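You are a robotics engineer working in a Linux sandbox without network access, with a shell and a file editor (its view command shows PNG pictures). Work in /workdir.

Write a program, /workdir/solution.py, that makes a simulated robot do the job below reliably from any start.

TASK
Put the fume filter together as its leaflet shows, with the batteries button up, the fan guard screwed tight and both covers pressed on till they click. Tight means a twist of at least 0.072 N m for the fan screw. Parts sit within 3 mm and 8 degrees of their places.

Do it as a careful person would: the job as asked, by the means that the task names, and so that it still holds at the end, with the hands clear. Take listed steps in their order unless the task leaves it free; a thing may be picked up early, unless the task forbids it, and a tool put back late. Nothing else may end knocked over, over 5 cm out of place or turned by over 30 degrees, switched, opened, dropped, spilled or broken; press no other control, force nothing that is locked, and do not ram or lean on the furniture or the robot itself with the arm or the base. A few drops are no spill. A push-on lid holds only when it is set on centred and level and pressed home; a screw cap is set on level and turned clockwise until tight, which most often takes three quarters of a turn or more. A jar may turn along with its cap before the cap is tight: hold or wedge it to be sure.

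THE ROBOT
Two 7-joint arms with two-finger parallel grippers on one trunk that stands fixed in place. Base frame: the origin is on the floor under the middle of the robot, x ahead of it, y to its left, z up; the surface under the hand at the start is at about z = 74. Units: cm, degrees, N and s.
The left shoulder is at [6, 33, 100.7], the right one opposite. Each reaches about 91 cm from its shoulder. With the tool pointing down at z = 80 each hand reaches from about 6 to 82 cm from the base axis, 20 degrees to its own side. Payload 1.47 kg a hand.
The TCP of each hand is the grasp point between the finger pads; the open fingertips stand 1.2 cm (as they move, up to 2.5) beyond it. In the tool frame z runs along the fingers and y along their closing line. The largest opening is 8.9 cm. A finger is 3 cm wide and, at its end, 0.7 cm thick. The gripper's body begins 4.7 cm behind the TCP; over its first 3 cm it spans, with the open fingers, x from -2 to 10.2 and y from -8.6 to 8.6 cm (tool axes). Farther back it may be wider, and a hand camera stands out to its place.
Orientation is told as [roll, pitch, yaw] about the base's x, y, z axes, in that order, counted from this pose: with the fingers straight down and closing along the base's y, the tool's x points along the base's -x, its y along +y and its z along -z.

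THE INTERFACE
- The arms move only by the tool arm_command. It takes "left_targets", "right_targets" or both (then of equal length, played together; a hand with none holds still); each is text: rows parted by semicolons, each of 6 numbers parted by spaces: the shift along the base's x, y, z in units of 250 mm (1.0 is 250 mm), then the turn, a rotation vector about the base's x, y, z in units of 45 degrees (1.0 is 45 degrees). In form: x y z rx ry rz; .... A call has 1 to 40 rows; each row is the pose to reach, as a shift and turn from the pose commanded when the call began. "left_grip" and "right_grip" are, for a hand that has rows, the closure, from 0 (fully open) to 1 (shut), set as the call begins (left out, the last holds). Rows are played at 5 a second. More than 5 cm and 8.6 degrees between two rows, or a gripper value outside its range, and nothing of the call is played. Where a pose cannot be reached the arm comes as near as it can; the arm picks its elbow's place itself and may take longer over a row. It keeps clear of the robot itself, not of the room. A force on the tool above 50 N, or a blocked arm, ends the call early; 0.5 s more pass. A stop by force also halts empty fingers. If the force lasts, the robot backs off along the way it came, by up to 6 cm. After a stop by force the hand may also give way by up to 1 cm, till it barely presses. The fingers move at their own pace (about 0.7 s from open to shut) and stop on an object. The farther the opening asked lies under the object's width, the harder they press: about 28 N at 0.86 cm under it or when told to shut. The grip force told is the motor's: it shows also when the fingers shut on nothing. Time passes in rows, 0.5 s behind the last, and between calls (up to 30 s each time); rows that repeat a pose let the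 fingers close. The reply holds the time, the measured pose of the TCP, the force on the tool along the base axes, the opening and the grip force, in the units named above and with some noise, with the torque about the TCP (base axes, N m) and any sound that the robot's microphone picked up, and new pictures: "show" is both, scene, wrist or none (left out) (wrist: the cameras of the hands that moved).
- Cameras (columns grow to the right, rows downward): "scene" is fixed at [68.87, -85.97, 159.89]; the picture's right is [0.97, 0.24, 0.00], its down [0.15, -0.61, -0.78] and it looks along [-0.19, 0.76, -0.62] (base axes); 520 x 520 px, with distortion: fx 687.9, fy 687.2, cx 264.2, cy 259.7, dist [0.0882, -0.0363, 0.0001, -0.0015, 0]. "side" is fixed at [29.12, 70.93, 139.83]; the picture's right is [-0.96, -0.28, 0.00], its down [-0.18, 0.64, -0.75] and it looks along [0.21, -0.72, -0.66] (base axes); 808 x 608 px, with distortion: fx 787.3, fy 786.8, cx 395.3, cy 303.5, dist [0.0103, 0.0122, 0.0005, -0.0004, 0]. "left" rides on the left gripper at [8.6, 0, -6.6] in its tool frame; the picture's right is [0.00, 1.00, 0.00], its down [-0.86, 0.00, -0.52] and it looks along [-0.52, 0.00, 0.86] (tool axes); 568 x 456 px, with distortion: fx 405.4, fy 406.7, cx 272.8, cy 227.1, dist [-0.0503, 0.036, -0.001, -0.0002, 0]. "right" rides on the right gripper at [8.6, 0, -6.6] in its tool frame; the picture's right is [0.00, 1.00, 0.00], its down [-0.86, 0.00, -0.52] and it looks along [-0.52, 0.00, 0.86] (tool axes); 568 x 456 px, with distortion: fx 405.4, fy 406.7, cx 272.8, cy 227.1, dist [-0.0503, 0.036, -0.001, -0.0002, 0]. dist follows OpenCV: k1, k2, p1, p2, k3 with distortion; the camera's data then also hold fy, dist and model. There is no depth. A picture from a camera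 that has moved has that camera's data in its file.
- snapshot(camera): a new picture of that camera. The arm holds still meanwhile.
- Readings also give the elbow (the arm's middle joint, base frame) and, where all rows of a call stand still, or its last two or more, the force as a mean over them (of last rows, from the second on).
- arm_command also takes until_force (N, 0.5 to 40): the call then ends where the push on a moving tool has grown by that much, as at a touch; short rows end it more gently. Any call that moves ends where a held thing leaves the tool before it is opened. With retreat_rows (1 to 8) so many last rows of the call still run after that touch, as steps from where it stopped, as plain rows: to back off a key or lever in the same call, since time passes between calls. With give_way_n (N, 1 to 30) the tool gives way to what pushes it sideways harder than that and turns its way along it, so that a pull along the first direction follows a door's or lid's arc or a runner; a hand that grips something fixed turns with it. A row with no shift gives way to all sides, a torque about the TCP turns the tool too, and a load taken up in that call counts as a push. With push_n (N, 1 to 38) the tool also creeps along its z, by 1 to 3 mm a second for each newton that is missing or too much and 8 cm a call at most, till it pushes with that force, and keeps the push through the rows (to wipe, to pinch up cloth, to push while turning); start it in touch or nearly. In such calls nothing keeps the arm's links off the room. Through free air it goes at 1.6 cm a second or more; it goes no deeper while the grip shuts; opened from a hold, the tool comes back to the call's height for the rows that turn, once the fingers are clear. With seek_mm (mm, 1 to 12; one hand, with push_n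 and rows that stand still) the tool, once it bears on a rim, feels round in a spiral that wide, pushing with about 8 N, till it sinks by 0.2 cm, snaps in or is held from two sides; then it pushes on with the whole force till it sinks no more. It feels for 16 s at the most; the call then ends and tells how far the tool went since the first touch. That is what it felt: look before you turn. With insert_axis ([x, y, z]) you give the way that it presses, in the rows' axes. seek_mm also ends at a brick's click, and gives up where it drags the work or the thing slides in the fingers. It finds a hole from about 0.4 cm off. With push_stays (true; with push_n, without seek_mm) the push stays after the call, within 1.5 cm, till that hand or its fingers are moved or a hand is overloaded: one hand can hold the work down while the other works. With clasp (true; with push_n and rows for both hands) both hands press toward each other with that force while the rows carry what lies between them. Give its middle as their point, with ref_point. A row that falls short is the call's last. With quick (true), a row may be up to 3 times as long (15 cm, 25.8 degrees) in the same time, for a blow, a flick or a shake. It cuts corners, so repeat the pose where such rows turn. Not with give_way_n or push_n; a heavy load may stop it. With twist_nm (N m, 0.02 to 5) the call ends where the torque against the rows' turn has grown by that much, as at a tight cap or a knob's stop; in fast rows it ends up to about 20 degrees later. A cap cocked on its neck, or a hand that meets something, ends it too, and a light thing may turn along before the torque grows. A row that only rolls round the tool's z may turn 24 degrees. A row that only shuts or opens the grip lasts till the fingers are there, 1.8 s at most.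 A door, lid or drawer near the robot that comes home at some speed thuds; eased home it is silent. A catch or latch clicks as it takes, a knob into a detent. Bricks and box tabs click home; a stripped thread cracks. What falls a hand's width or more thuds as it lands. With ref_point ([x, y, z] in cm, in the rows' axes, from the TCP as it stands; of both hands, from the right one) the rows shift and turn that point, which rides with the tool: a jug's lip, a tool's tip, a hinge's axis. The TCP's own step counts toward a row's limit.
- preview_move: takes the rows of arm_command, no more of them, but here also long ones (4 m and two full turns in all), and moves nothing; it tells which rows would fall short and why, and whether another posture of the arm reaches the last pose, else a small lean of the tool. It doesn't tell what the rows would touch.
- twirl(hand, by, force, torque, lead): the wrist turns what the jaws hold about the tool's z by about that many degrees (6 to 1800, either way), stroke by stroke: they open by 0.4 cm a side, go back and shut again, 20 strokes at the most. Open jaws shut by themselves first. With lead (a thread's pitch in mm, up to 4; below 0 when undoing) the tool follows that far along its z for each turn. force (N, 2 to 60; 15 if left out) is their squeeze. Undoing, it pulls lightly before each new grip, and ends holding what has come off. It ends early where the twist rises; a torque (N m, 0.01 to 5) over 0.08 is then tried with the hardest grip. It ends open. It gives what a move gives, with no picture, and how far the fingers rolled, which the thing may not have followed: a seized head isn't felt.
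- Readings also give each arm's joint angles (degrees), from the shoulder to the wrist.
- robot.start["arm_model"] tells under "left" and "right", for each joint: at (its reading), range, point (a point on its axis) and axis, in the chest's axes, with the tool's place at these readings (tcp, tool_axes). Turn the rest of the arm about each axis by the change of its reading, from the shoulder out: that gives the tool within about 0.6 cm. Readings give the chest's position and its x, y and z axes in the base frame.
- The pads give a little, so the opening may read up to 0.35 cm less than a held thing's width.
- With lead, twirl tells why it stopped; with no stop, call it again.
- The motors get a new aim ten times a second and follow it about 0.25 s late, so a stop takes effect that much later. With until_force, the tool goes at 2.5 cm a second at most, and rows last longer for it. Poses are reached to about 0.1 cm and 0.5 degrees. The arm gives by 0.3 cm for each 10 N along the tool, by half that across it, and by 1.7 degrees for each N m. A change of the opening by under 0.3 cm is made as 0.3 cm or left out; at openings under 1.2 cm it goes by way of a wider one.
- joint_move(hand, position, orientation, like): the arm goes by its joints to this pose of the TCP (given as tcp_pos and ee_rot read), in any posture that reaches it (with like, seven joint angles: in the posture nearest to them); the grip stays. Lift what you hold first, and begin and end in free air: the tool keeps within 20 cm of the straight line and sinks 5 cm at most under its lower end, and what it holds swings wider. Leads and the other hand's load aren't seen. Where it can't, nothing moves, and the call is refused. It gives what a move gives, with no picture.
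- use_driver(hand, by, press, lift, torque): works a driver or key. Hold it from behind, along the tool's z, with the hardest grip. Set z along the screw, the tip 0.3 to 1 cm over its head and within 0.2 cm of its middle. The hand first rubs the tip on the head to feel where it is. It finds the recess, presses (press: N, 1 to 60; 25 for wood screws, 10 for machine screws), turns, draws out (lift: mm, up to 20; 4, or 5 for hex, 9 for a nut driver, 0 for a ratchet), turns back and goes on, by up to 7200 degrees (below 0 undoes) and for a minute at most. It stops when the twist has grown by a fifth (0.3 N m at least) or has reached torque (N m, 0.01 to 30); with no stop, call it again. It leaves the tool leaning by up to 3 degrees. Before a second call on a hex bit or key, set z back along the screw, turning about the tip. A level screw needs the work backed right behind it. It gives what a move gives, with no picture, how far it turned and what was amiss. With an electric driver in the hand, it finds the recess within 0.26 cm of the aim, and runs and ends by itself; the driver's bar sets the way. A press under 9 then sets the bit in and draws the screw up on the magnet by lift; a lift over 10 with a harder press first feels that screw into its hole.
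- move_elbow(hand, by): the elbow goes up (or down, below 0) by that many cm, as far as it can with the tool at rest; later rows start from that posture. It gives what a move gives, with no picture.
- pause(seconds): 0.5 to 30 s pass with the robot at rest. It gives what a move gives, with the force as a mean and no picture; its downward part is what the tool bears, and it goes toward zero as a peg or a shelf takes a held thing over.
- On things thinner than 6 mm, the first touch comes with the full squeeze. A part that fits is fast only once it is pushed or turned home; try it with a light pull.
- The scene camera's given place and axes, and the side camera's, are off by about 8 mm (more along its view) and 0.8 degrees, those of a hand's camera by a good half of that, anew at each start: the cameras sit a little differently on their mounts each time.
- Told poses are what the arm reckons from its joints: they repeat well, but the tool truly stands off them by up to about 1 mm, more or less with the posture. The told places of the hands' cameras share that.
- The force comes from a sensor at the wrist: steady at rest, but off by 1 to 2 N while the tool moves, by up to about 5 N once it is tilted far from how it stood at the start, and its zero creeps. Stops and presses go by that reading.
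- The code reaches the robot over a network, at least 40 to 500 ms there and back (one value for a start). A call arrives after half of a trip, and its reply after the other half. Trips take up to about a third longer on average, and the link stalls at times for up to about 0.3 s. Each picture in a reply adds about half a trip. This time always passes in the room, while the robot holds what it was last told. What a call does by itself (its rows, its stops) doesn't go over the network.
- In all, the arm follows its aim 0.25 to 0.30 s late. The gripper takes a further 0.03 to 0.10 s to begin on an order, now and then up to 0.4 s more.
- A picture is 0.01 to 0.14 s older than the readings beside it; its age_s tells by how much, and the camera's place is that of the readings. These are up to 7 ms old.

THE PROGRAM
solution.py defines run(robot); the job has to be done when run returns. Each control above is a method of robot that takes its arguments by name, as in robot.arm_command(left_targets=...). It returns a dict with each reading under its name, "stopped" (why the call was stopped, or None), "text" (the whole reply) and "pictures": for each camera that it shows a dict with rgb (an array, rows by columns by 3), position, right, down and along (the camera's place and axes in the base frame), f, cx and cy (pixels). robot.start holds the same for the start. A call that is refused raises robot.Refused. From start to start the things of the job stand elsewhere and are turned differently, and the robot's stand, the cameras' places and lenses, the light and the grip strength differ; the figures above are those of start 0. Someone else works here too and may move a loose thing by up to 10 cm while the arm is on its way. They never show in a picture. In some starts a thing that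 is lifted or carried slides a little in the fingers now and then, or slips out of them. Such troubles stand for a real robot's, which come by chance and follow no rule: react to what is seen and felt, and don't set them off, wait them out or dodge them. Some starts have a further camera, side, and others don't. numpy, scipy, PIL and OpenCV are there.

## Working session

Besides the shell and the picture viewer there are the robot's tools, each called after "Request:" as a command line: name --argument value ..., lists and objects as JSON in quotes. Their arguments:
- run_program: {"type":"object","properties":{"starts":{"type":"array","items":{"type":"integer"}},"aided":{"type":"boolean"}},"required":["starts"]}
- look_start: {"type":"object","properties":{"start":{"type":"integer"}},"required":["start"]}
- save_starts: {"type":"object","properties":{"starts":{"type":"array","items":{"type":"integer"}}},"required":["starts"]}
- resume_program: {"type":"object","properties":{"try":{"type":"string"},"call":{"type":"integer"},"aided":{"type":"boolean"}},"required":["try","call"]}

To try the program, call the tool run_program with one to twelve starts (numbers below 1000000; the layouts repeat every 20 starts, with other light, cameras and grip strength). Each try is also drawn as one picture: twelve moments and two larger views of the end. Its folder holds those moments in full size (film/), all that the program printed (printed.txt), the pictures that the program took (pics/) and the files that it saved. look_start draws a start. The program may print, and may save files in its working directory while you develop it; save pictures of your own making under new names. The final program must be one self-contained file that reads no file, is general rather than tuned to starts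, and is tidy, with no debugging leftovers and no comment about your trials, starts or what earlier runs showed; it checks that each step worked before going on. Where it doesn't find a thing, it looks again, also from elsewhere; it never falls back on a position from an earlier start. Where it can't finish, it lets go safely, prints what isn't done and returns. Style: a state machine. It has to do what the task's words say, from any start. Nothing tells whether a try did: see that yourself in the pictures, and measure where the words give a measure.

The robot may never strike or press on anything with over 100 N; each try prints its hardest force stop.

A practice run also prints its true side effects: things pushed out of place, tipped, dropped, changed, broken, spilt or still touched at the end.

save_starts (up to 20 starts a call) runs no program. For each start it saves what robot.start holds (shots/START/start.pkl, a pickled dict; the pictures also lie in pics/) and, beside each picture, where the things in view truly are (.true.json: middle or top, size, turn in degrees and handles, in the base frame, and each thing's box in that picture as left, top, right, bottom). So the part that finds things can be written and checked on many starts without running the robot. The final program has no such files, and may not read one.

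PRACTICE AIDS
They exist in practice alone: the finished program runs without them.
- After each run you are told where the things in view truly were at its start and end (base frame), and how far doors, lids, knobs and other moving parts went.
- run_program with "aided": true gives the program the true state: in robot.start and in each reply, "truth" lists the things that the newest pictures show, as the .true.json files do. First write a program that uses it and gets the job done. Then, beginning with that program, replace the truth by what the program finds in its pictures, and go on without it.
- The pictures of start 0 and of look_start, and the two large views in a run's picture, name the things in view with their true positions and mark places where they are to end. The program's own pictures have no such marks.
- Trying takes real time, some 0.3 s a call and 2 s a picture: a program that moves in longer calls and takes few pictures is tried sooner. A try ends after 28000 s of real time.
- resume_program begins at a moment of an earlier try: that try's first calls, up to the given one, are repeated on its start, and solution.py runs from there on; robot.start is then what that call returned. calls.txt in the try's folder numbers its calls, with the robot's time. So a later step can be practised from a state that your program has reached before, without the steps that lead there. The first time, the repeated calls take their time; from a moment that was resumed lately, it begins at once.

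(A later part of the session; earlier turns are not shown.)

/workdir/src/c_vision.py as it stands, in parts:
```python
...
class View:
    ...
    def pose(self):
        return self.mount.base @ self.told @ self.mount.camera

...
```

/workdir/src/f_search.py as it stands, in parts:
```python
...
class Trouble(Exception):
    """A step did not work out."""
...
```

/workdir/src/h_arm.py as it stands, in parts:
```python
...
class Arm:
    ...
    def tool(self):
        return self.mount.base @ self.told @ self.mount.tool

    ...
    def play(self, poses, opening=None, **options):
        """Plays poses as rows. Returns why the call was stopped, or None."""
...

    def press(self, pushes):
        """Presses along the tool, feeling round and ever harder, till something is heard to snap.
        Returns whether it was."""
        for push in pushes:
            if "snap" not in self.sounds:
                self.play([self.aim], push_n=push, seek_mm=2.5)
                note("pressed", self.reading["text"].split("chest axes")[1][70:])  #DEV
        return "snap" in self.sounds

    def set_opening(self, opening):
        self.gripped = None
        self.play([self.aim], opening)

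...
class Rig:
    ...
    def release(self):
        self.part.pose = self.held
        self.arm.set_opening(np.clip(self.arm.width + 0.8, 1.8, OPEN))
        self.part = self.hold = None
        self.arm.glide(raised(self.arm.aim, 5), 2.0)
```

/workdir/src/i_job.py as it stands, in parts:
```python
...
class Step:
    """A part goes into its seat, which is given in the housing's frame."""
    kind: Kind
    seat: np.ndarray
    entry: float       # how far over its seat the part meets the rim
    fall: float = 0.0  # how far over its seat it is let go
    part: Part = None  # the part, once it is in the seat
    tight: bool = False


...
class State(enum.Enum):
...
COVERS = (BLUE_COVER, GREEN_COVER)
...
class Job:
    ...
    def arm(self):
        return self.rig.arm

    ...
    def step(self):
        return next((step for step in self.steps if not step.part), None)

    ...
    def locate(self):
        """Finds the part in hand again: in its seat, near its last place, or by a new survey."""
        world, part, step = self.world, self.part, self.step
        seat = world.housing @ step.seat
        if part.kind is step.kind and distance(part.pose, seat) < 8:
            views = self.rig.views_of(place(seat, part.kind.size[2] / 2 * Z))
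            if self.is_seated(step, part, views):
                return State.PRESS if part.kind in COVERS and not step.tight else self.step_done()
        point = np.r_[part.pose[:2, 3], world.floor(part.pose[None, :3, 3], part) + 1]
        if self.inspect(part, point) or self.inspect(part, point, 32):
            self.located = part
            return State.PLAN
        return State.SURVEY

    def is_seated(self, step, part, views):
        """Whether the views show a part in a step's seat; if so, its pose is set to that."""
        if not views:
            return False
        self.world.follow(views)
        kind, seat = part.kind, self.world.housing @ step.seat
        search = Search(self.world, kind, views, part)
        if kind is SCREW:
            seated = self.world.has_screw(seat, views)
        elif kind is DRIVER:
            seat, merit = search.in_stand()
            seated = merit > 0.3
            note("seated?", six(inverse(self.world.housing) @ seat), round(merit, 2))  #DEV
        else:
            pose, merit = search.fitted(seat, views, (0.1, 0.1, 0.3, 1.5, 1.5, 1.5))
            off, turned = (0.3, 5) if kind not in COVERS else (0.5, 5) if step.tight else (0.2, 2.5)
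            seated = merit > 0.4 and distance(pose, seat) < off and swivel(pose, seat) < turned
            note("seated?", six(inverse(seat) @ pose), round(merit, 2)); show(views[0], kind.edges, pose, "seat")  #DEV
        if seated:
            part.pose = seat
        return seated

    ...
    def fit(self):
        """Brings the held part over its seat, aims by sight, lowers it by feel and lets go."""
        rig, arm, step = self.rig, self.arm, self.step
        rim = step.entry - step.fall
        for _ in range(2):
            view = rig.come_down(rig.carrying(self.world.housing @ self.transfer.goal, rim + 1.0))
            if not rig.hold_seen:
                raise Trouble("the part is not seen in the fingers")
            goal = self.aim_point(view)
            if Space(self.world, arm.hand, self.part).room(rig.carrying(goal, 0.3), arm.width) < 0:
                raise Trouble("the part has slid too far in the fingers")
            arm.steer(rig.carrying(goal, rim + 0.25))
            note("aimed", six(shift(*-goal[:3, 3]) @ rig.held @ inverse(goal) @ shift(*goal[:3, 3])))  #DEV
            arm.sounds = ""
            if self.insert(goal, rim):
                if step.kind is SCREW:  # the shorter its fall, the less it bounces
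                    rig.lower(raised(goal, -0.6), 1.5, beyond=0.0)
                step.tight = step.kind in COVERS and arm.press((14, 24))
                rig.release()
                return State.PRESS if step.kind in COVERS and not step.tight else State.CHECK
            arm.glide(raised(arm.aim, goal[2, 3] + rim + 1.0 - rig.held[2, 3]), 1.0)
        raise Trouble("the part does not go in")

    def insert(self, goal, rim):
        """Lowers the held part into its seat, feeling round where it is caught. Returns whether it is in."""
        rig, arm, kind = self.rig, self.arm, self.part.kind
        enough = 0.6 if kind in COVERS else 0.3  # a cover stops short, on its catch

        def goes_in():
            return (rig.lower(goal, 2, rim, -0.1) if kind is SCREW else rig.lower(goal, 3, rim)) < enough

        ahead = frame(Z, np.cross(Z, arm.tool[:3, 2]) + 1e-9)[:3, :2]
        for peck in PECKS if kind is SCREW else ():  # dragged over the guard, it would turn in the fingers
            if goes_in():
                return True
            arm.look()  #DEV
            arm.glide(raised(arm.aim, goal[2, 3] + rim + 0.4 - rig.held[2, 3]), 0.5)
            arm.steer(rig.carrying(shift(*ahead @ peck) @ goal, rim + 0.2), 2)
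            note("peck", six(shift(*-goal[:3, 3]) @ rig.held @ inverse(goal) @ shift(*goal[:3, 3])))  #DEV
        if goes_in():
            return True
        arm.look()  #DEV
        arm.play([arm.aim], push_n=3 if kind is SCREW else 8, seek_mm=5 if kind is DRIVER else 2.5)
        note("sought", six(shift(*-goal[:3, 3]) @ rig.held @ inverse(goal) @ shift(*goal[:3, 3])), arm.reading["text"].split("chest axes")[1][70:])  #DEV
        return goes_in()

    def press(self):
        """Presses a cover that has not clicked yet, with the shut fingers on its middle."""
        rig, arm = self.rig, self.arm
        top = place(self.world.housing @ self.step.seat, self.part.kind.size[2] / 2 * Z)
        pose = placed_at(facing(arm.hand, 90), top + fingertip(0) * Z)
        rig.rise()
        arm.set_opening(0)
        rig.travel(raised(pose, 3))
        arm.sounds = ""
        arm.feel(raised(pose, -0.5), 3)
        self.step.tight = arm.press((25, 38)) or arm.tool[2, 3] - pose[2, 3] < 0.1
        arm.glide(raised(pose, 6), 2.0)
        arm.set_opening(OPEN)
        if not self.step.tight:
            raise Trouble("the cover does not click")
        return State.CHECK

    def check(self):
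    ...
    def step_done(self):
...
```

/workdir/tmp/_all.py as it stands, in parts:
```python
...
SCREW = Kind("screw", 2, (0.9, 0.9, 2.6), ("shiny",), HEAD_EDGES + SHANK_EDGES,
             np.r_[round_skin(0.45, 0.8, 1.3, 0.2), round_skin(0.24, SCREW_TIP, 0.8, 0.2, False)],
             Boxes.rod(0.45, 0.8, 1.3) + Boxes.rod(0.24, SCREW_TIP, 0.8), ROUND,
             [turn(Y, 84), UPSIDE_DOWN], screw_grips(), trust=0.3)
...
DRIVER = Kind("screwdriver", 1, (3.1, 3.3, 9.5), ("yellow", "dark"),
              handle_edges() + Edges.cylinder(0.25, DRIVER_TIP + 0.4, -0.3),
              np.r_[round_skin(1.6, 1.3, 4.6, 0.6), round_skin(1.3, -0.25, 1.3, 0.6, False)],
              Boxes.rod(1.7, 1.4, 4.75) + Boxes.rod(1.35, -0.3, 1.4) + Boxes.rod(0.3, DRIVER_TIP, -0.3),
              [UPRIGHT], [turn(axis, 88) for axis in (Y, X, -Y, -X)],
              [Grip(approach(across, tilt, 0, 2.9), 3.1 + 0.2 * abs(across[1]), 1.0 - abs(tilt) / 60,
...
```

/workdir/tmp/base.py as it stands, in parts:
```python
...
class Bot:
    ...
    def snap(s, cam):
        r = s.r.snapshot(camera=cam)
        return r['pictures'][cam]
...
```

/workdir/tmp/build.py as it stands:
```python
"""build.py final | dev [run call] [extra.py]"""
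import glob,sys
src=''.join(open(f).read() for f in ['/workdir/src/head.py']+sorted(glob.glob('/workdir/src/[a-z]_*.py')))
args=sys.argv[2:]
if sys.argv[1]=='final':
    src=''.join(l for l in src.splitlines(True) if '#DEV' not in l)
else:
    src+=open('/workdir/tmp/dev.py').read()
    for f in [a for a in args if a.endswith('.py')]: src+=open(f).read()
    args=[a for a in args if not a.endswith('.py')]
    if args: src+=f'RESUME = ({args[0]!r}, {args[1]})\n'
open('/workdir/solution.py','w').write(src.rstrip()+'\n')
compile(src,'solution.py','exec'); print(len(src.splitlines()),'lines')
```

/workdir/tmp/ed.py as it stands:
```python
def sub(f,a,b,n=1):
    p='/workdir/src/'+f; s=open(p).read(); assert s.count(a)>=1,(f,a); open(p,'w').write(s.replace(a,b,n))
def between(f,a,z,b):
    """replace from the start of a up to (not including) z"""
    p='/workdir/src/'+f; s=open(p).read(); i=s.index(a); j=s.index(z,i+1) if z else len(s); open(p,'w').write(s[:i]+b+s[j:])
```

```bash
cd /workdir; grep lowered runs/030_start25/log.txt; python3 - <<'E'
import sys; sys.path.insert(0,'tmp')
from ed import *
between('h_arm.py','    def press(self, pushes):','    def set_opening','''    def press(self, pushes):
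        """Presses along the tool, ever harder, till something is heard to snap. Returns whether it was."""
        for push in pushes:
            if "snap" not in self.sounds:
                self.play([self.aim] * 8, push_n=push)
        return "snap" in self.sounds

''')
f='i_job.py'
sub(f,'''                step.tight = step.kind in COVERS and arm.press((14, 24))
                rig.release()
                return State.PRESS if step.kind in COVERS and not step.tight else State.CHECK
''','''                clicked = step.kind in COVERS and arm.press((12, 22))
                rig.release()
                return self.step_done() if clicked else State.PRESS if step.kind in COVERS else State.CHECK
''')
sub(f,'''        enough = 0.6 if kind in COVERS else 0.3  # a cover stops short, on its catch
''','''        enough = 0.22 if kind in COVERS else 0.3
''')
sub(f,'''        arm.play([arm.aim], push_n=3 if kind is SCREW else 8, seek_mm=5 if kind is DRIVER else 2.5)
''','''        sunk = arm.play([arm.aim], push_n=3 if kind is SCREW else 8, seek_mm=5 if kind is DRIVER else 2.5)
''')
sub(f,'''        return goes_in()

    def press''','''        return bool(sunk) and kind in COVERS or goes_in()

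    def press''')
sub(f,'''        self.step.tight = arm.press((25, 38)) or arm.tool[2, 3] - pose[2, 3] < 0.1
''','''        home = arm.press((20, 30, 38)) or arm.tool[2, 3] - pose[2, 3] < 0.1
''')
sub(f,'''        if not self.step.tight:
            raise Trouble("the cover does not click")
        return State.CHECK
''','''        if not home:
            raise Trouble("the cover does not click")
        return self.step_done()
''')
sub(f,'''part.kind in COVERS and not step.tight else self.step_done()''','''part.kind in COVERS else self.step_done()''')
sub(f,'''            off, turned = (0.3, 5) if kind not in COVERS else (0.5, 5) if step.tight else (0.2, 2.5)
''','''            off, turned = (0.2, 2.5) if kind in COVERS else (0.3, 5)
''')
sub(f,'''    tight: bool = False
''','''    tight: bool = False  # of a screw
''')
E
python3 tmp/build.py dev
```

```text
lowered [-0.03  0.03  0.07 -0.15  0.1   0.22]
2482 lines
```

Request:
run_program --starts '[22,23,26,27]'

```text
start 22: the program ran to its end; ended at 531 s after 339 calls; force stops 0; side effects: none; picture: runs/031_start22/film.png
truly, at the start (base frame, cm): green battery middle [49.4, 24.7, 77.5], turned -163.0 degrees; green battery middle [60.3, 17.8, 77.5], turned 18.0 degrees; yellow dust filter middle [55.5, 29.0, 77.5], turned -90.0 degrees; carbon cartridge middle [44.1, 14.2, 77.5], turned -13.0 degrees; carbon cartridge middle [43.9, 3.7, 77.5], turned 53.0 degrees; filter fan middle [51.1, 5.5, 75.6], turned 169.0 degrees; fan guard middle [61.2, -27.2, 75.3], turned 77.0 degrees; fan screw middle [47.9, -16.2, 75.2], turned -171.0 degrees; fan screw middle [69.3, 12.0, 75.2], turned -58.0 degrees; green battery cover middle [74.0, 30.6, 75.8], turned 81.0 degrees; blue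 cartridge cover middle [41.1, 23.6, 76.1], turned -162.0 degrees; stubby screwdriver middle [52.0, -23.7, 79.7], turned 95.0 degrees; fume filter parts board middle [56.0, 2.5, 75.9], turned -90.0 degrees; fume filter housing middle [61.5, 2.5, 76.9], turned -90.0 degrees
truly, at the end (base frame, cm): green battery middle [60.2, 10.0, 77.9], turned -47.0 degrees; green battery middle [62.6, 9.9, 77.9], turned 21.0 degrees; yellow dust filter middle [61.4, 6.9, 77.9], turned -90.0 degrees; carbon cartridge middle [61.4, 2.9, 77.9], turned -90.0 degrees; carbon cartridge middle [61.4, 5.0, 77.9], turned 90.0 degrees; filter fan middle [61.4, -2.9, 79.2], turned 90.0 degrees; fan guard middle [61.3, -2.9, 79.8], turned -90.0 degrees; fan screw middle [47.9, -16.2, 75.2], turned -171.0 degrees; fan screw middle [51.9, 0.3, 75.2], turned 82.0 degrees; green battery cover middle [74.0, 30.6, 75.8], turned 81.0 degrees; blue cartridge cover middle [41.1, 23.6, 76.1], turned -162.0 degrees; folded teal t-shirt middle [57.7, 54.1, 76.9], turned -89.0 degrees; folded teal t-shirt middle [59.4, 54.6, 74.9], turned -91.0 degrees; stubby screwdriver middle [51.9, -23.6, 79.7], turned 95.0 degrees
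take, fan: the fingers missed the part
fit, screw: the part has left the fingers
locate, screw: the arm finds no way
locate, screw: the arm finds no way
locate, screw: the arm finds no way
locate, screw: the arm finds no way
Not done: screw, screw, screwdriver, blue cover, green cover, tightening a screw, tightening a screw

start 23: the program ran to its end; ended at 764 s after 469 calls; force stops 0; side effects: none; picture: runs/031_start23/film.png
truly, at the start (base frame, cm): green battery middle [44.0, -7.0, 77.5], turned -85.0 degrees; green battery middle [64.3, -1.0, 77.5], turned -99.0 degrees; yellow dust filter middle [50.5, 24.0, 77.5], turned -90.0 degrees; carbon cartridge middle [64.3, 15.4, 77.5], turned 136.0 degrees; carbon cartridge middle [63.9, 4.2, 77.5], turned 143.0 degrees; filter fan middle [44.8, 0.3, 75.6], turned 147.0 degrees; fan guard middle [59.1, -30.4, 75.3], turned 14.0 degrees; fan screw middle [66.1, -21.8, 75.2], turned 0.0 degrees; fan screw middle [57.6, 9.6, 75.2], turned 39.0 degrees; green battery cover middle [60.5, 25.0, 76.1], turned -90.0 degrees; blue cartridge cover middle [35.2, 19.2, 76.1], turned -143.0 degrees; stubby screwdriver middle [47.0, -28.6, 79.7], turned 95.0 degrees; fume filter parts board middle [51.0, -2.5, 75.9], turned -90.0 degrees; fume filter housing middle [56.5, -2.5, 76.9], turned -90.0 degrees; folded teal t-shirt middle [52.6, 49.1, 76.9], turned -89.0 degrees; folded teal t-shirt middle [54.3, 49.6, 74.9], turned -91.0 degrees
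truly, at the end (base frame, cm): green battery middle [57.7, 4.9, 77.9], turned -78.0 degrees; green battery middle [55.3, 4.9, 77.9], turned 171.0 degrees; yellow dust filter middle [56.4, 1.9, 77.9], turned -90.0 degrees; carbon cartridge middle [56.4, 0.0, 77.9], turned 90.0 degrees; carbon cartridge middle [56.4, -2.2, 77.9], turned 90.0 degrees; filter fan middle [56.4, -7.9, 79.2], turned 90.0 degrees; fan guard middle [56.4, -8.0, 79.8], turned 90.0 degrees; fan screw middle [59.2, -8.0, 79.4], turned -73.0 degrees; fan screw middle [53.8, -8.0, 79.7], turned 166.0 degrees; green battery cover middle [60.5, 25.0, 76.1], turned -90.0 degrees; blue cartridge cover middle [35.2, 19.2, 76.1], turned -143.0 degrees; folded teal t-shirt middle [52.6, 49.1, 76.9], turned -89.0 degrees; folded teal t-shirt middle [54.3, 49.6, 74.9], turned -91.0 degrees; stubby screwdriver middle [45.5, -24.0, 76.9], turned -73.0 degrees
fit, screwdriver: the part is not seen in the fingers
fit, screwdriver: the part is not seen in the fingers
fit, screwdriver: the part is not seen in the fingers
fit, screwdriver: the part is not seen in the fingers
fit, screwdriver: the part is not seen in the fingers
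fit, screwdriver: the part is not seen in the fingers
Not done: screwdriver, blue cover, green cover, tightening a screw

start 26: the program ran to its end; ended at 374 s after 222 calls; force stops 0; side effects: none; picture: runs/031_start26/film.png
truly, at the start (base frame, cm): green battery middle [44.4, 22.9, 77.5], turned -177.0 degrees; green battery middle [70.9, -5.1, 77.5], turned -30.0 degrees; yellow dust filter middle [55.5, 29.0, 77.5], turned -90.0 degrees; carbon cartridge middle [45.7, 4.0, 77.5], turned 179.0 degrees; carbon cartridge middle [71.7, 12.4, 77.5], turned 123.0 degrees; filter fan middle [43.8, -6.1, 75.6], turned -76.0 degrees; fan guard middle [71.9, -25.3, 75.3], turned -103.0 degrees; fan screw middle [53.1, 2.2, 75.2], turned -164.0 degrees; fan screw middle [39.9, 4.7, 75.1], turned 127.0 degrees; green battery cover middle [71.1, 20.0, 76.1], turned -174.0 degrees; blue cartridge cover middle [44.7, 12.8, 76.1], turned -38.0 degrees; stubby screwdriver middle [52.0, -23.6, 79.7], turned 95.0 degrees; fume filter housing middle [61.5, 2.5, 76.9], turned -90.0 degrees; fume filter parts board middle [56.0, 2.5, 75.9], turned -90.0 degrees; fume filter leaflet middle [86.3, 4.7, 87.3], turned -89.0 degrees
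truly, at the end (base frame, cm): green battery middle [55.7, 13.8, 77.5], turned 172.0 degrees; green battery middle [62.7, 10.0, 77.9], turned -21.0 degrees; yellow dust filter middle [55.5, 29.0, 77.5], turned -90.0 degrees; carbon cartridge middle [45.7, 4.0, 77.5], turned 179.0 degrees; carbon cartridge middle [71.7, 12.4, 77.5], turned 123.0 degrees; filter fan middle [43.8, -6.1, 75.6], turned -76.0 degrees; fan guard middle [71.9, -25.3, 75.3], turned -103.0 degrees; fan screw middle [53.1, 2.2, 75.2], turned -164.0 degrees; fan screw middle [39.9, 4.7, 75.1], turned 127.0 degrees; green battery cover middle [71.1, 20.0, 76.1], turned -174.0 degrees; blue cartridge cover middle [44.7, 12.8, 76.1], turned -38.0 degrees; folded teal t-shirt middle [57.6, 54.1, 76.9], turned -89.0 degrees; folded teal t-shirt middle [59.3, 54.6, 74.9], turned -91.0 degrees; stubby screwdriver middle [52.0, -23.6, 79.7], turned 95.0 degrees
fit, battery: the arm finds no way
fit, battery: the part has left the fingers
locate, battery: the arm finds no way
locate, battery: the arm finds no way
locate, battery: the arm finds no way
locate, battery: the arm finds no way
locate, battery: the arm finds no way
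Not done: battery, yellow filter, carbon cartridge, carbon cartridge, fan, fan guard, screw, screw, screwdriver, blue cover, green cover, tightening a screw, tightening a screw

start 27: the program ran to its end; ended at 984 s after 439 calls; force stops 0; side effects: none; picture: runs/031_start27/film.png
truly, at the start (base frame, cm): green battery middle [66.3, -24.9, 77.5], turned 17.0 degrees; green battery middle [65.5, 3.4, 77.5], turned 36.0 degrees; yellow dust filter middle [50.5, 19.0, 77.5], turned -90.0 degrees; carbon cartridge middle [38.3, -4.0, 77.5], turned -175.0 degrees; carbon cartridge middle [45.7, 11.1, 77.5], turned -43.0 degrees; filter fan middle [46.5, -6.5, 75.6], turned 1.0 degrees; fan guard middle [66.7, -38.0, 75.3], turned -78.0 degrees; fan screw middle [45.4, -18.5, 75.2], turned -138.0 degrees; fan screw middle [63.6, -4.0, 75.2], turned 72.0 degrees; green battery cover middle [64.8, 18.2, 76.1], turned -5.0 degrees; blue cartridge cover middle [42.4, 20.5, 76.1], turned 168.0 degrees; stubby screwdriver middle [47.0, -33.6, 79.7], turned 95.0 degrees; fume filter parts board middle [51.0, -7.5, 75.9], turned -90.0 degrees; fume filter housing middle [56.5, -7.5, 76.9], turned -90.0 degrees
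truly, at the end (base frame, cm): green battery middle [55.4, 0.0, 77.9], turned 79.0 degrees; green battery middle [57.7, 0.0, 77.9], turned 36.0 degrees; yellow dust filter middle [56.5, -3.0, 77.9], turned -90.0 degrees; carbon cartridge middle [56.5, -7.1, 77.9], turned -90.0 degrees; carbon cartridge middle [56.5, -4.9, 77.9], turned -90.0 degrees; filter fan middle [56.5, -12.9, 79.2], turned -90.0 degrees; fan guard middle [56.5, -13.0, 79.8], turned -90.0 degrees; fan screw middle [59.3, -12.9, 79.4], turned 3.0 degrees; fan screw middle [53.9, -12.9, 79.4], turned 148.0 degrees; green battery cover middle [56.6, 0.0, 79.7], turned -90.0 degrees; blue cartridge cover middle [56.6, -5.3, 79.7], turned 90.0 degrees; stubby screwdriver middle [46.9, -33.8, 79.7], turned 82.0 degrees; folded teal t-shirt middle [52.6, 44.1, 76.9], turned -89.0 degrees; folded teal t-shirt middle [54.4, 44.6, 74.9], turned -91.0 degrees
The fume filter is put together.
```

```bash
cd /workdir && ls && wc -l src/*.py && ls runs | tail -20
```

```text
bak
pics
runs
shots
solution.py
src
start0
tmp
   155 src/a_geometry.py
   102 src/b_robot_model.py
   357 src/c_vision.py
   214 src/d_things.py
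   115 src/e_calibration.py
   416 src/f_search.py
   281 src/g_planning.py
   253 src/h_arm.py
    13 src/head.py
   498 src/i_job.py
  2404 total
022_start9
023_start20
023_start24
023_start33
024_start21
024_start25
024_start34
024_start36
024_start42
024_start53
025_start36
026_start36
027_start36
028_start25
029_start25
030_start25
031_start22
031_start23
031_start26
031_start27
```

```bash
cd /workdir && cat src/i_job.py | sed -n 1,420p
```

```text
# --------------------------------------------------------------------------- the job

@dataclass(eq=False)
class Step:
    """A part goes into its seat, which is given in the housing's frame."""
    kind: Kind
    seat: np.ndarray
    entry: float       # how far over its seat the part meets the rim
    fall: float = 0.0  # how far over its seat it is let go
    part: Part = None  # the part, once it is in the seat
    tight: bool = False  # of a screw


def leaflet_steps():
    return ([Step(BATTERY, shift(WELL_X, side * WELL_Y, -0.6), 3.6) for side in (1, -1)]
            + [Step(kind, shift(x, 0, -0.6), 3.6) for kind, (x, _) in zip((FILTER, CARTRIDGE, CARTRIDGE), SLOTS)]
            + [Step(FAN, shift(FAN_X, 0, 0.7), 0.4), Step(GUARD, shift(FAN_X, 0, 1.28), 0.57)]
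            + [Step(SCREW, shift(FAN_X, side * SCREW_Y, 1.3), 1.73, 1.0) for side in (1, -1)]
            + [Step(DRIVER, STAND, 3.0), Step(BLUE_COVER, shift(-2.1, 0, 1.2), 2.0),
               Step(GREEN_COVER, shift(WELL_X, 0, 1.2), 2.0)])


class State(enum.Enum):
    CALIBRATE = enum.auto()
    SURVEY = enum.auto()
    PLAN = enum.auto()
    TAKE = enum.auto()
    DRIVE = enum.auto()
    FIT = enum.auto()
    PRESS = enum.auto()
    CHECK = enum.auto()
    SET_DOWN = enum.auto()
    LOCATE = enum.auto()
    REVIEW = enum.auto()
    RECOVER = enum.auto()
    FINISH = enum.auto()
    END = enum.auto()


FIRST_LOOKS = ((55, -6, 32), (55, -6, 42), (55, -18, 36), (55, 8, 36), (44, 0, 36))
CALIBRATION_VIEWS = ((90, 31, 28), (0, 0, 20), (90, 0, 18), (90, 31, 19), (180, 15, 20), (270, 0, 18))
SURVEY_ATTITUDES = ((90, 31), (0, 5), (90, 0))
PECKS = 0.13 * np.array([(1, 0), (-1, 0), (0.3, 1), (-0.3, -1), (2, 0), (-2, 0), (-1, 1), (1, -1)])
COVERS = (BLUE_COVER, GREEN_COVER)
MOST_SETBACKS = 10  # for each step
TIGHTENING = 0.11   # N m
TIGHT_TIP = 2.0     # the height of the driver's tip in a screw that is all the way down


class Job:
    """The state machine: each state is a method that returns the next state."""

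    def __init__(self, robot):
        self.robot, self.world = robot, World()
        self.rig = Rig(robot, self.world)
        self.steps = leaflet_steps()
        self.state = State.CALIBRATE
        self.calibrated = False
        self.surveys = self.setbacks = 0
        self.part = self.transfer = self.then = None  # what is being moved, how, and to what end
        self.located = None                           # a part that was lost and has just been found again

    @property
    def arm(self):
        return self.rig.arm

    @property
    def step(self):
        return next((step for step in self.steps if not step.part), None)

    @property
    def loose_screws(self):
        return [step for step in self.steps if step.kind is SCREW and not step.tight]

    def planner(self, part):
        return Planner(self.world, part, {hand: arm.aim for hand, arm in self.rig.arms.items()})

    def run(self):
        while self.state is not State.END:
            checkpoint(self)  #DEV
            try:
                self.state = getattr(self, self.state.name.lower())()
            except (Trouble, self.robot.Refused) as trouble:
                print(f"{self.state.name.lower()}, {self.step.kind.name if self.step else 'end'}: {trouble}")
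                note("TROUBLE", trouble)  #DEV
                self.setbacks += 1
                self.state = State.RECOVER
            if self.setbacks > MOST_SETBACKS and self.state is not State.END:
                self.state = State.FINISH if self.setbacks <= MOST_SETBACKS + 3 else State.END
        self.report()

    def report(self):
        undone = [step.kind.name for step in self.steps if not step.part]
        undone += ["tightening a screw"] * len(self.loose_screws)
        print("Not done: " + ", ".join(undone) if undone else "The fume filter is put together.")

    # ----- finding things

    def calibrate(self):
        """Finds the housing, and from it how the cameras and fingers of both hands sit."""
        world, rig = self.world, self.rig
        for hand in reversed(HANDS):
            rig.arms[hand].set_opening(OPEN)
            rig.arms[hand].swing(parked(hand))
        rig.arm = rig.arms["right"]
        x, y, away = FIRST_LOOKS[self.setbacks % len(FIRST_LOOKS)]
        self.arm.swing(aimed_at(facing("right", 90, 31), np.array([x, y, DECK]), away))
        housing, match = spot_housing(self.arm.look())
        if match < 0.4:
            raise Trouble("the housing is not seen")
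        world.housing, world.leaflet = housing, housing @ shift(0, 13.5, TABLE_TOP) @ turn(X, LEAFLET_SLOPE)
        for hand in HANDS:
            mount = rig.arms[hand].mount = Mount()
            poses = [aimed_at(facing(hand, yaw, pitch), world.housing[:3, 3], away + self.setbacks)
                     for yaw, pitch, away in CALIBRATION_VIEWS]
            poses = [pose for pose in poses if Space(world, hand).room(pose, OPEN) > 0.3]
            housing = calibrate(rig.views_from(hand, poses), world.housing) if poses else None
            if housing is None:
                raise Trouble("the housing is not seen clearly")
            if hand == "right":
                world.housing = housing
            mount.base = world.housing @ inverse(housing)
        self.calibrated, self.setbacks = True, 0
        return State.SURVEY

    def survey(self):
        """Looks over the whole bench, each time from other places, and takes stock of the loose parts."""
        world, rig, views = self.world, self.rig, []
        yaw, pitch = SURVEY_ATTITUDES[self.surveys % len(SURVEY_ATTITUDES)]
        end = 30 + 3 * (self.surveys % 4)
        for hand in sorted(HANDS, key=lambda hand: hand != self.arm.hand):
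            spots = [(-SIDE[hand] * x, y, BOARD_TOP) for y, xs in ((4, (2, 16, end)), (-13, (end, 16, 2)))
                     for x in xs]
            poses = [rig.outlook(hand, yaw, pitch, spot, 28) for spot in place(world.housing, spots)]
            views += rig.views_from(hand, [pose for pose in poses if pose is not None])
        if self.surveys:
            world.follow(views)
        elif (foot := spot_leaflet(views, world.housing)) is not None:
            world.leaflet = foot
        self.surveys += 1
        world.parts = [part for part in world.parts if part.fitted
                       or not (part is self.part or Search(world, part.kind, views, part).misses(part.pose))]
        self.part = None
        for kind in KINDS:
            self.take_stock(kind, views)
        if not world.loose(self.step.kind):
            world.mishaps.clear()
            raise Trouble("the part is not found")
        return State.PLAN

    def take_stock(self, kind, views):
        """Finds the parts of a kind in the views; a doubtful find is looked at from close by."""
        world, shunned = self.world, []
        if kind is DRIVER and not any(part.kind is DRIVER for part in world.parts):
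            pose, merit = Search(world, kind, views).in_stand()
            note("driver", six(inverse(world.housing) @ pose), merit)  #DEV
            if merit > 0.3:
                world.parts.append(Part(kind, pose))
        thorough = self.surveys > 1 and kind is self.step.kind
        while sum(part.kind is kind for part in world.parts) < kind.count and len(shunned) < 3:
            found = Search(world, kind, views).best(thorough or bool(shunned), shunned)
            if not found or found[1] < 0.15:
                return
            note("found", kind.name, six(inverse(world.housing) @ found[0]), round(found[1], 2))  #DEV
            part = Part(kind, found[0])
            world.parts.append(part)
            if not (found[1] > 0.5 and world.stands_plainly(part) or self.inspect(part)):
                world.parts.remove(part)
                shunned.append(found[0])

    def inspect(self, part, point=None, away=19):
        """Looks for a part from several sides, round a point or its last known place.
        Returns whether it is found."""
        point = part.pose[:3, 3] if point is None else point
        seats = [self.world.housing @ step.seat for step in self.steps if step.kind is part.kind and not step.part]
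        for _ in range(3):
            views = self.rig.views_of(point, away)
            search = Search(self.world, part.kind, views, part)
            hints = [pose for pose in [part.pose] + seats if np.linalg.norm(pose[:3, 3] - point) < 5]
            found = views and search.near(point, hints)
            note("inspect", part.kind.name, found and (six(inverse(self.world.housing) @ found[0]), round(found[1], 2)))  #DEV
            if not found or found[1] < (0.4 if away < 25 else 0.2):
                return False
            part.pose = search.righted(found[0], views)
            for view in views: show(view, part.kind.edges, part.pose, "inspect")  #DEV
            if away < 25 and np.linalg.norm(part.pose[:3, 3] - point) < 1.5 + max(part.kind.size) / 2:
                return True
            point, away = part.pose[:3, 3], 19
        return False

    def locate(self):
        """Finds the part in hand again: in its seat, near its last place, or by a new survey."""
        world, part, step = self.world, self.part, self.step
        seat = world.housing @ step.seat
        if part.kind is step.kind and distance(part.pose, seat) < 8:
            views = self.rig.views_of(place(seat, part.kind.size[2] / 2 * Z))
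            if self.is_seated(step, part, views):
                return State.PRESS if part.kind in COVERS else self.step_done()
        point = np.r_[part.pose[:2, 3], world.floor(part.pose[None, :3, 3], part) + 1]
        if self.inspect(part, point) or self.inspect(part, point, 32):
            self.located = part
            return State.PLAN
        return State.SURVEY

    def is_seated(self, step, part, views):
        """Whether the views show a part in a step's seat; if so, its pose is set to that."""
        if not views:
            return False
        self.world.follow(views)
        kind, seat = part.kind, self.world.housing @ step.seat
        search = Search(self.world, kind, views, part)
        if kind is SCREW:
            seated = self.world.has_screw(seat, views)
        elif kind is DRIVER:
            seat, merit = search.in_stand()
            seated = merit > 0.3
            note("seated?", six(inverse(self.world.housing) @ seat), round(merit, 2))  #DEV
        else:
            pose, merit = search.fitted(seat, views, (0.1, 0.1, 0.3, 1.5, 1.5, 1.5))
            off, turned = (0.2, 2.5) if kind in COVERS else (0.3, 5)
            seated = merit > 0.4 and distance(pose, seat) < off and swivel(pose, seat) < turned
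            note("seated?", six(inverse(seat) @ pose), round(merit, 2)); show(views[0], kind.edges, pose, "seat")  #DEV
        if seated:
            part.pose = seat
        return seated

    def review(self):
        """Sees whether the guard and the fan are still in their seats; if not, their steps are to do again."""
        world = self.world
        fan, guard, *screws = (step for step in self.steps if step.kind in (FAN, GUARD, SCREW) and step.part)
        seat, world.guard_missed = guard.part.pose, False
        views = self.rig.views_of(seat[:3, 3])
        if not views or self.is_seated(guard, guard.part, views):
            return State.PLAN
        for step in [guard] + screws:
            self.take_back(step)
        askew = Search(world, GUARD, views).around(seat[:3, 3], views[0].eye, True, [seat])
        if not (askew and askew[1] > 0.4 or self.is_seated(fan, fan.part, views)):
            self.take_back(fan)
        return State.SURVEY

    def take_back(self, step):
        self.world.parts.remove(step.part)
        step.part, step.tight = None, False

    # ----- moving a part

    def plan(self):
        """Picks a transfer: into the seat, else to a better place, else of a neighbour out of the way."""
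        step = self.step
        if step is None:
            return State.FINISH
        if self.world.guard_missed:
            return State.REVIEW
        planners = [self.planner(part) for part in self.world.loose(step.kind)]
        if not planners:
            return State.SURVEY
        self.part, goal = planners[0].part, raised(step.seat, step.fall)
        self.transfer, self.then = None, State.DRIVE
        if step.kind is DRIVER and self.loose_screws:
            self.transfer = planners[0].driving([screw.part.pose for screw in self.loose_screws])
        if not self.transfer:
            self.transfer, self.then = cheapest(planner.fitting(goal) for planner in planners), State.FIT
        if not self.transfer:
            near = [part for part in self.world.parts if not part.fitted and part.kind not in (step.kind, DRIVER)
                    and part.boxes.gap(self.part.boxes, 5) < 4]
            planners += map(self.planner, sorted(near, key=lambda part: distance(part.pose, self.part.pose)))
            stagings = (planner.staging(self.seat_of(planner.kind)) for planner in planners)
            self.transfer, self.then = next(filter(None, stagings), None), State.SET_DOWN
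        if not self.transfer:
            raise Trouble("there is no way to take the part")
        self.part = self.transfer.part
        t = self.transfer; note("plan", self.part.kind.name, t.hand, self.then.name, "tilt", round(t.grip.tilt), "w", t.grip.width, round(t.opening, 1), "cost", round(t.cost, 2), six(inverse(self.world.housing) @ t.pose), six(t.goal))  #DEV
        return State.TAKE

    def seat_of(self, kind):
        return next(raised(step.seat, step.fall) for step in self.steps if step.kind is kind and not step.part)

    def sight(self, slack):
        """Looks at the part that is to be taken, and moves the grip along with it. Returns whether it is seen."""
        transfer, view = self.transfer, self.arm.look()
        pose, merit = Search(self.world, self.part.kind, [view], self.part).track(transfer.pose, [view])
        note("sight", six(shift(*-transfer.pose[:3, 3]) @ pose @ inverse(transfer.pose) @ shift(*transfer.pose[:3, 3])), round(merit, 2)); show(view, self.part.kind.edges, pose, "sight")  #DEV
        seen = merit > (0.3 if self.part.kind is DRIVER else 0.4) and distance(pose, transfer.pose) < slack
        if seen:
            transfer.take = pose @ inverse(transfer.pose) @ transfer.take
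            transfer.pose = self.part.pose = pose
        return seen

    def take(self):
        """Goes to the part by sight, grips it and lifts it."""
        transfer, rig, planner = self.transfer, self.rig, self.planner(self.part)
        rig.use(transfer.hand)
        arm = self.arm
        arm.set_opening(transfer.opening)
        rig.travel(planner.hover(transfer.take, transfer.opening))
        located, self.located = self.located, None
        if not self.sight(1.0) and self.part is not located:  # something may hide it from here
            raise Trouble("the part is not where it was")
        if planner.room_to_take(transfer.hand, transfer.take, transfer.grip.width, transfer.opening) < 0.08:
            self.setbacks += 0.5
            return State.PLAN
        self.world.mishaps.append(transfer)
        if arm.feel(raised(transfer.take, 0.5), 4, 1.0):
            raise Trouble("the fingers met something")
        self.sight(0.4)
        if self.part.kind is SCREW:  # it is so low that the fingertips have to touch what it lies on
            arm.steer(raised(transfer.take, 0.3), 2)
            if arm.feel(raised(arm.aim, -0.6), 2, 0.15):
                transfer.pose = raised(transfer.pose, arm.tool[2, 3] - transfer.take[2, 3])
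        else:
            arm.steer(transfer.take, 1, until_force=4)
        note("at take", six(inverse(transfer.take) @ arm.tool))  #DEV
        rig.grasp(transfer)
        self.world.mishaps.clear()
        arm.glide(raised(arm.aim, 4.0 if self.part.kind is DRIVER else 3.0), 1.5)
        return self.then

    def set_down(self):
        """Stands the held part on a free place."""
        rig = self.rig
        goal = self.world.housing @ self.transfer.goal
        rig.come_down(rig.carrying(goal, 1.5))
        self.arm.glide(rig.carrying(goal, 0.5), 0.5, until_force=3)
        rig.lower(goal, 2)
        rig.release()
        self.setbacks += 0.5
        rig.rise()
        return State.PLAN if self.inspect(self.part) else State.LOCATE

    def aim_point(self, view):
        """The pose at which the held part is to be let go, as a view from over the seat shows it."""
        world, step, load = self.world, self.step, self.rig.load.at(view.tool).grown(0.1)
        if step.kind is not DRIVER:
            world.follow([view], self.part, load)
        goal = world.housing @ self.transfer.goal
        if step.kind is SCREW:
            hole = world.screw_hole(goal, [view], load)
            if hole is None:
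                raise Trouble("the guard is not seen in its seat")
            goal = placed_at(goal, hole + (step.fall - step.entry - SCREW_TIP) * Z)
        return goal

    def fit(self):
        """Brings the held part over its seat, aims by sight, lowers it by feel and lets go."""
        rig, arm, step = self.rig, self.arm, self.step
        rim = step.entry - step.fall
        for _ in range(2):
            view = rig.come_down(rig.carrying(self.world.housing @ self.transfer.goal, rim + 1.0))
            if not rig.hold_seen:
                raise Trouble("the part is not seen in the fingers")
            goal = self.aim_point(view)
            if Space(self.world, arm.hand, self.part).room(rig.carrying(goal, 0.3), arm.width) < 0:
                raise Trouble("the part has slid too far in the fingers")
            arm.steer(rig.carrying(goal, rim + 0.25))
            note("aimed", six(shift(*-goal[:3, 3]) @ rig.held @ inverse(goal) @ shift(*goal[:3, 3])))  #DEV
            arm.sounds = ""
            if self.insert(goal, rim):
                if step.kind is SCREW:  # the shorter its fall, the less it bounces
                    rig.lower(raised(goal, -0.6), 1.5, beyond=0.0)
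                clicked = step.kind in COVERS and arm.press((12, 22))
                rig.release()
                return self.step_done() if clicked else State.PRESS if step.kind in COVERS else State.CHECK
            arm.glide(raised(arm.aim, goal[2, 3] + rim + 1.0 - rig.held[2, 3]), 1.0)
        raise Trouble("the part does not go in")

    def insert(self, goal, rim):
        """Lowers the held part into its seat, feeling round where it is caught. Returns whether it is in."""
        rig, arm, kind = self.rig, self.arm, self.part.kind
        enough = 0.22 if kind in COVERS else 0.3

        def goes_in():
            return (rig.lower(goal, 2, rim, -0.1) if kind is SCREW else rig.lower(goal, 3, rim)) < enough

        ahead = frame(Z, np.cross(Z, arm.tool[:3, 2]) + 1e-9)[:3, :2]
        for peck in PECKS if kind is SCREW else ():  # dragged over the guard, it would turn in the fingers
            if goes_in():
                return True
            arm.look()  #DEV
            arm.glide(raised(arm.aim, goal[2, 3] + rim + 0.4 - rig.held[2, 3]), 0.5)
            arm.steer(rig.carrying(shift(*ahead @ peck) @ goal, rim + 0.2), 2)
            note("peck", six(shift(*-goal[:3, 3]) @ rig.held @ inverse(goal) @ shift(*goal[:3, 3])))  #DEV
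        if goes_in():
            return True
        arm.look()  #DEV
        sunk = arm.play([arm.aim], push_n=3 if kind is SCREW else 8, seek_mm=5 if kind is DRIVER else 2.5)
        note("sought", six(shift(*-goal[:3, 3]) @ rig.held @ inverse(goal) @ shift(*goal[:3, 3])), arm.reading["text"].split("chest axes")[1][70:])  #DEV
        return bool(sunk) and kind in COVERS or goes_in()

    def press(self):
        """Presses a cover that has not clicked yet, with the shut fingers on its middle."""
        rig, arm = self.rig, self.arm
        top = place(self.world.housing @ self.step.seat, self.part.kind.size[2] / 2 * Z)
        pose = placed_at(facing(arm.hand, 90), top + fingertip(0) * Z)
        rig.rise()
        arm.set_opening(0)
        rig.travel(raised(pose, 3))
        arm.sounds = ""
        arm.feel(raised(pose, -0.5), 3)
        home = arm.press((20, 30, 38)) or arm.tool[2, 3] - pose[2, 3] < 0.1
        arm.glide(raised(pose, 6), 2.0)
        arm.set_opening(OPEN)
        if not home:
            raise Trouble("the cover does not click")
        return self.step_done()

    def check(self):
        """Sees whether the part that was let go is in its seat."""
        if not self.is_seated(self.step, self.part, [self.arm.look()]):
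            raise Trouble("the part is not seen in its seat")
        return self.step_done()

    def step_done(self):
        if self.part.kind is DRIVER and self.loose_screws:
            self.setbacks += 1
            for step in self.loose_screws:
                if not self.is_seated(step, step.part, self.rig.views_of(step.part.pose[:3, 3])):
                    self.take_back(step)
        else:
```

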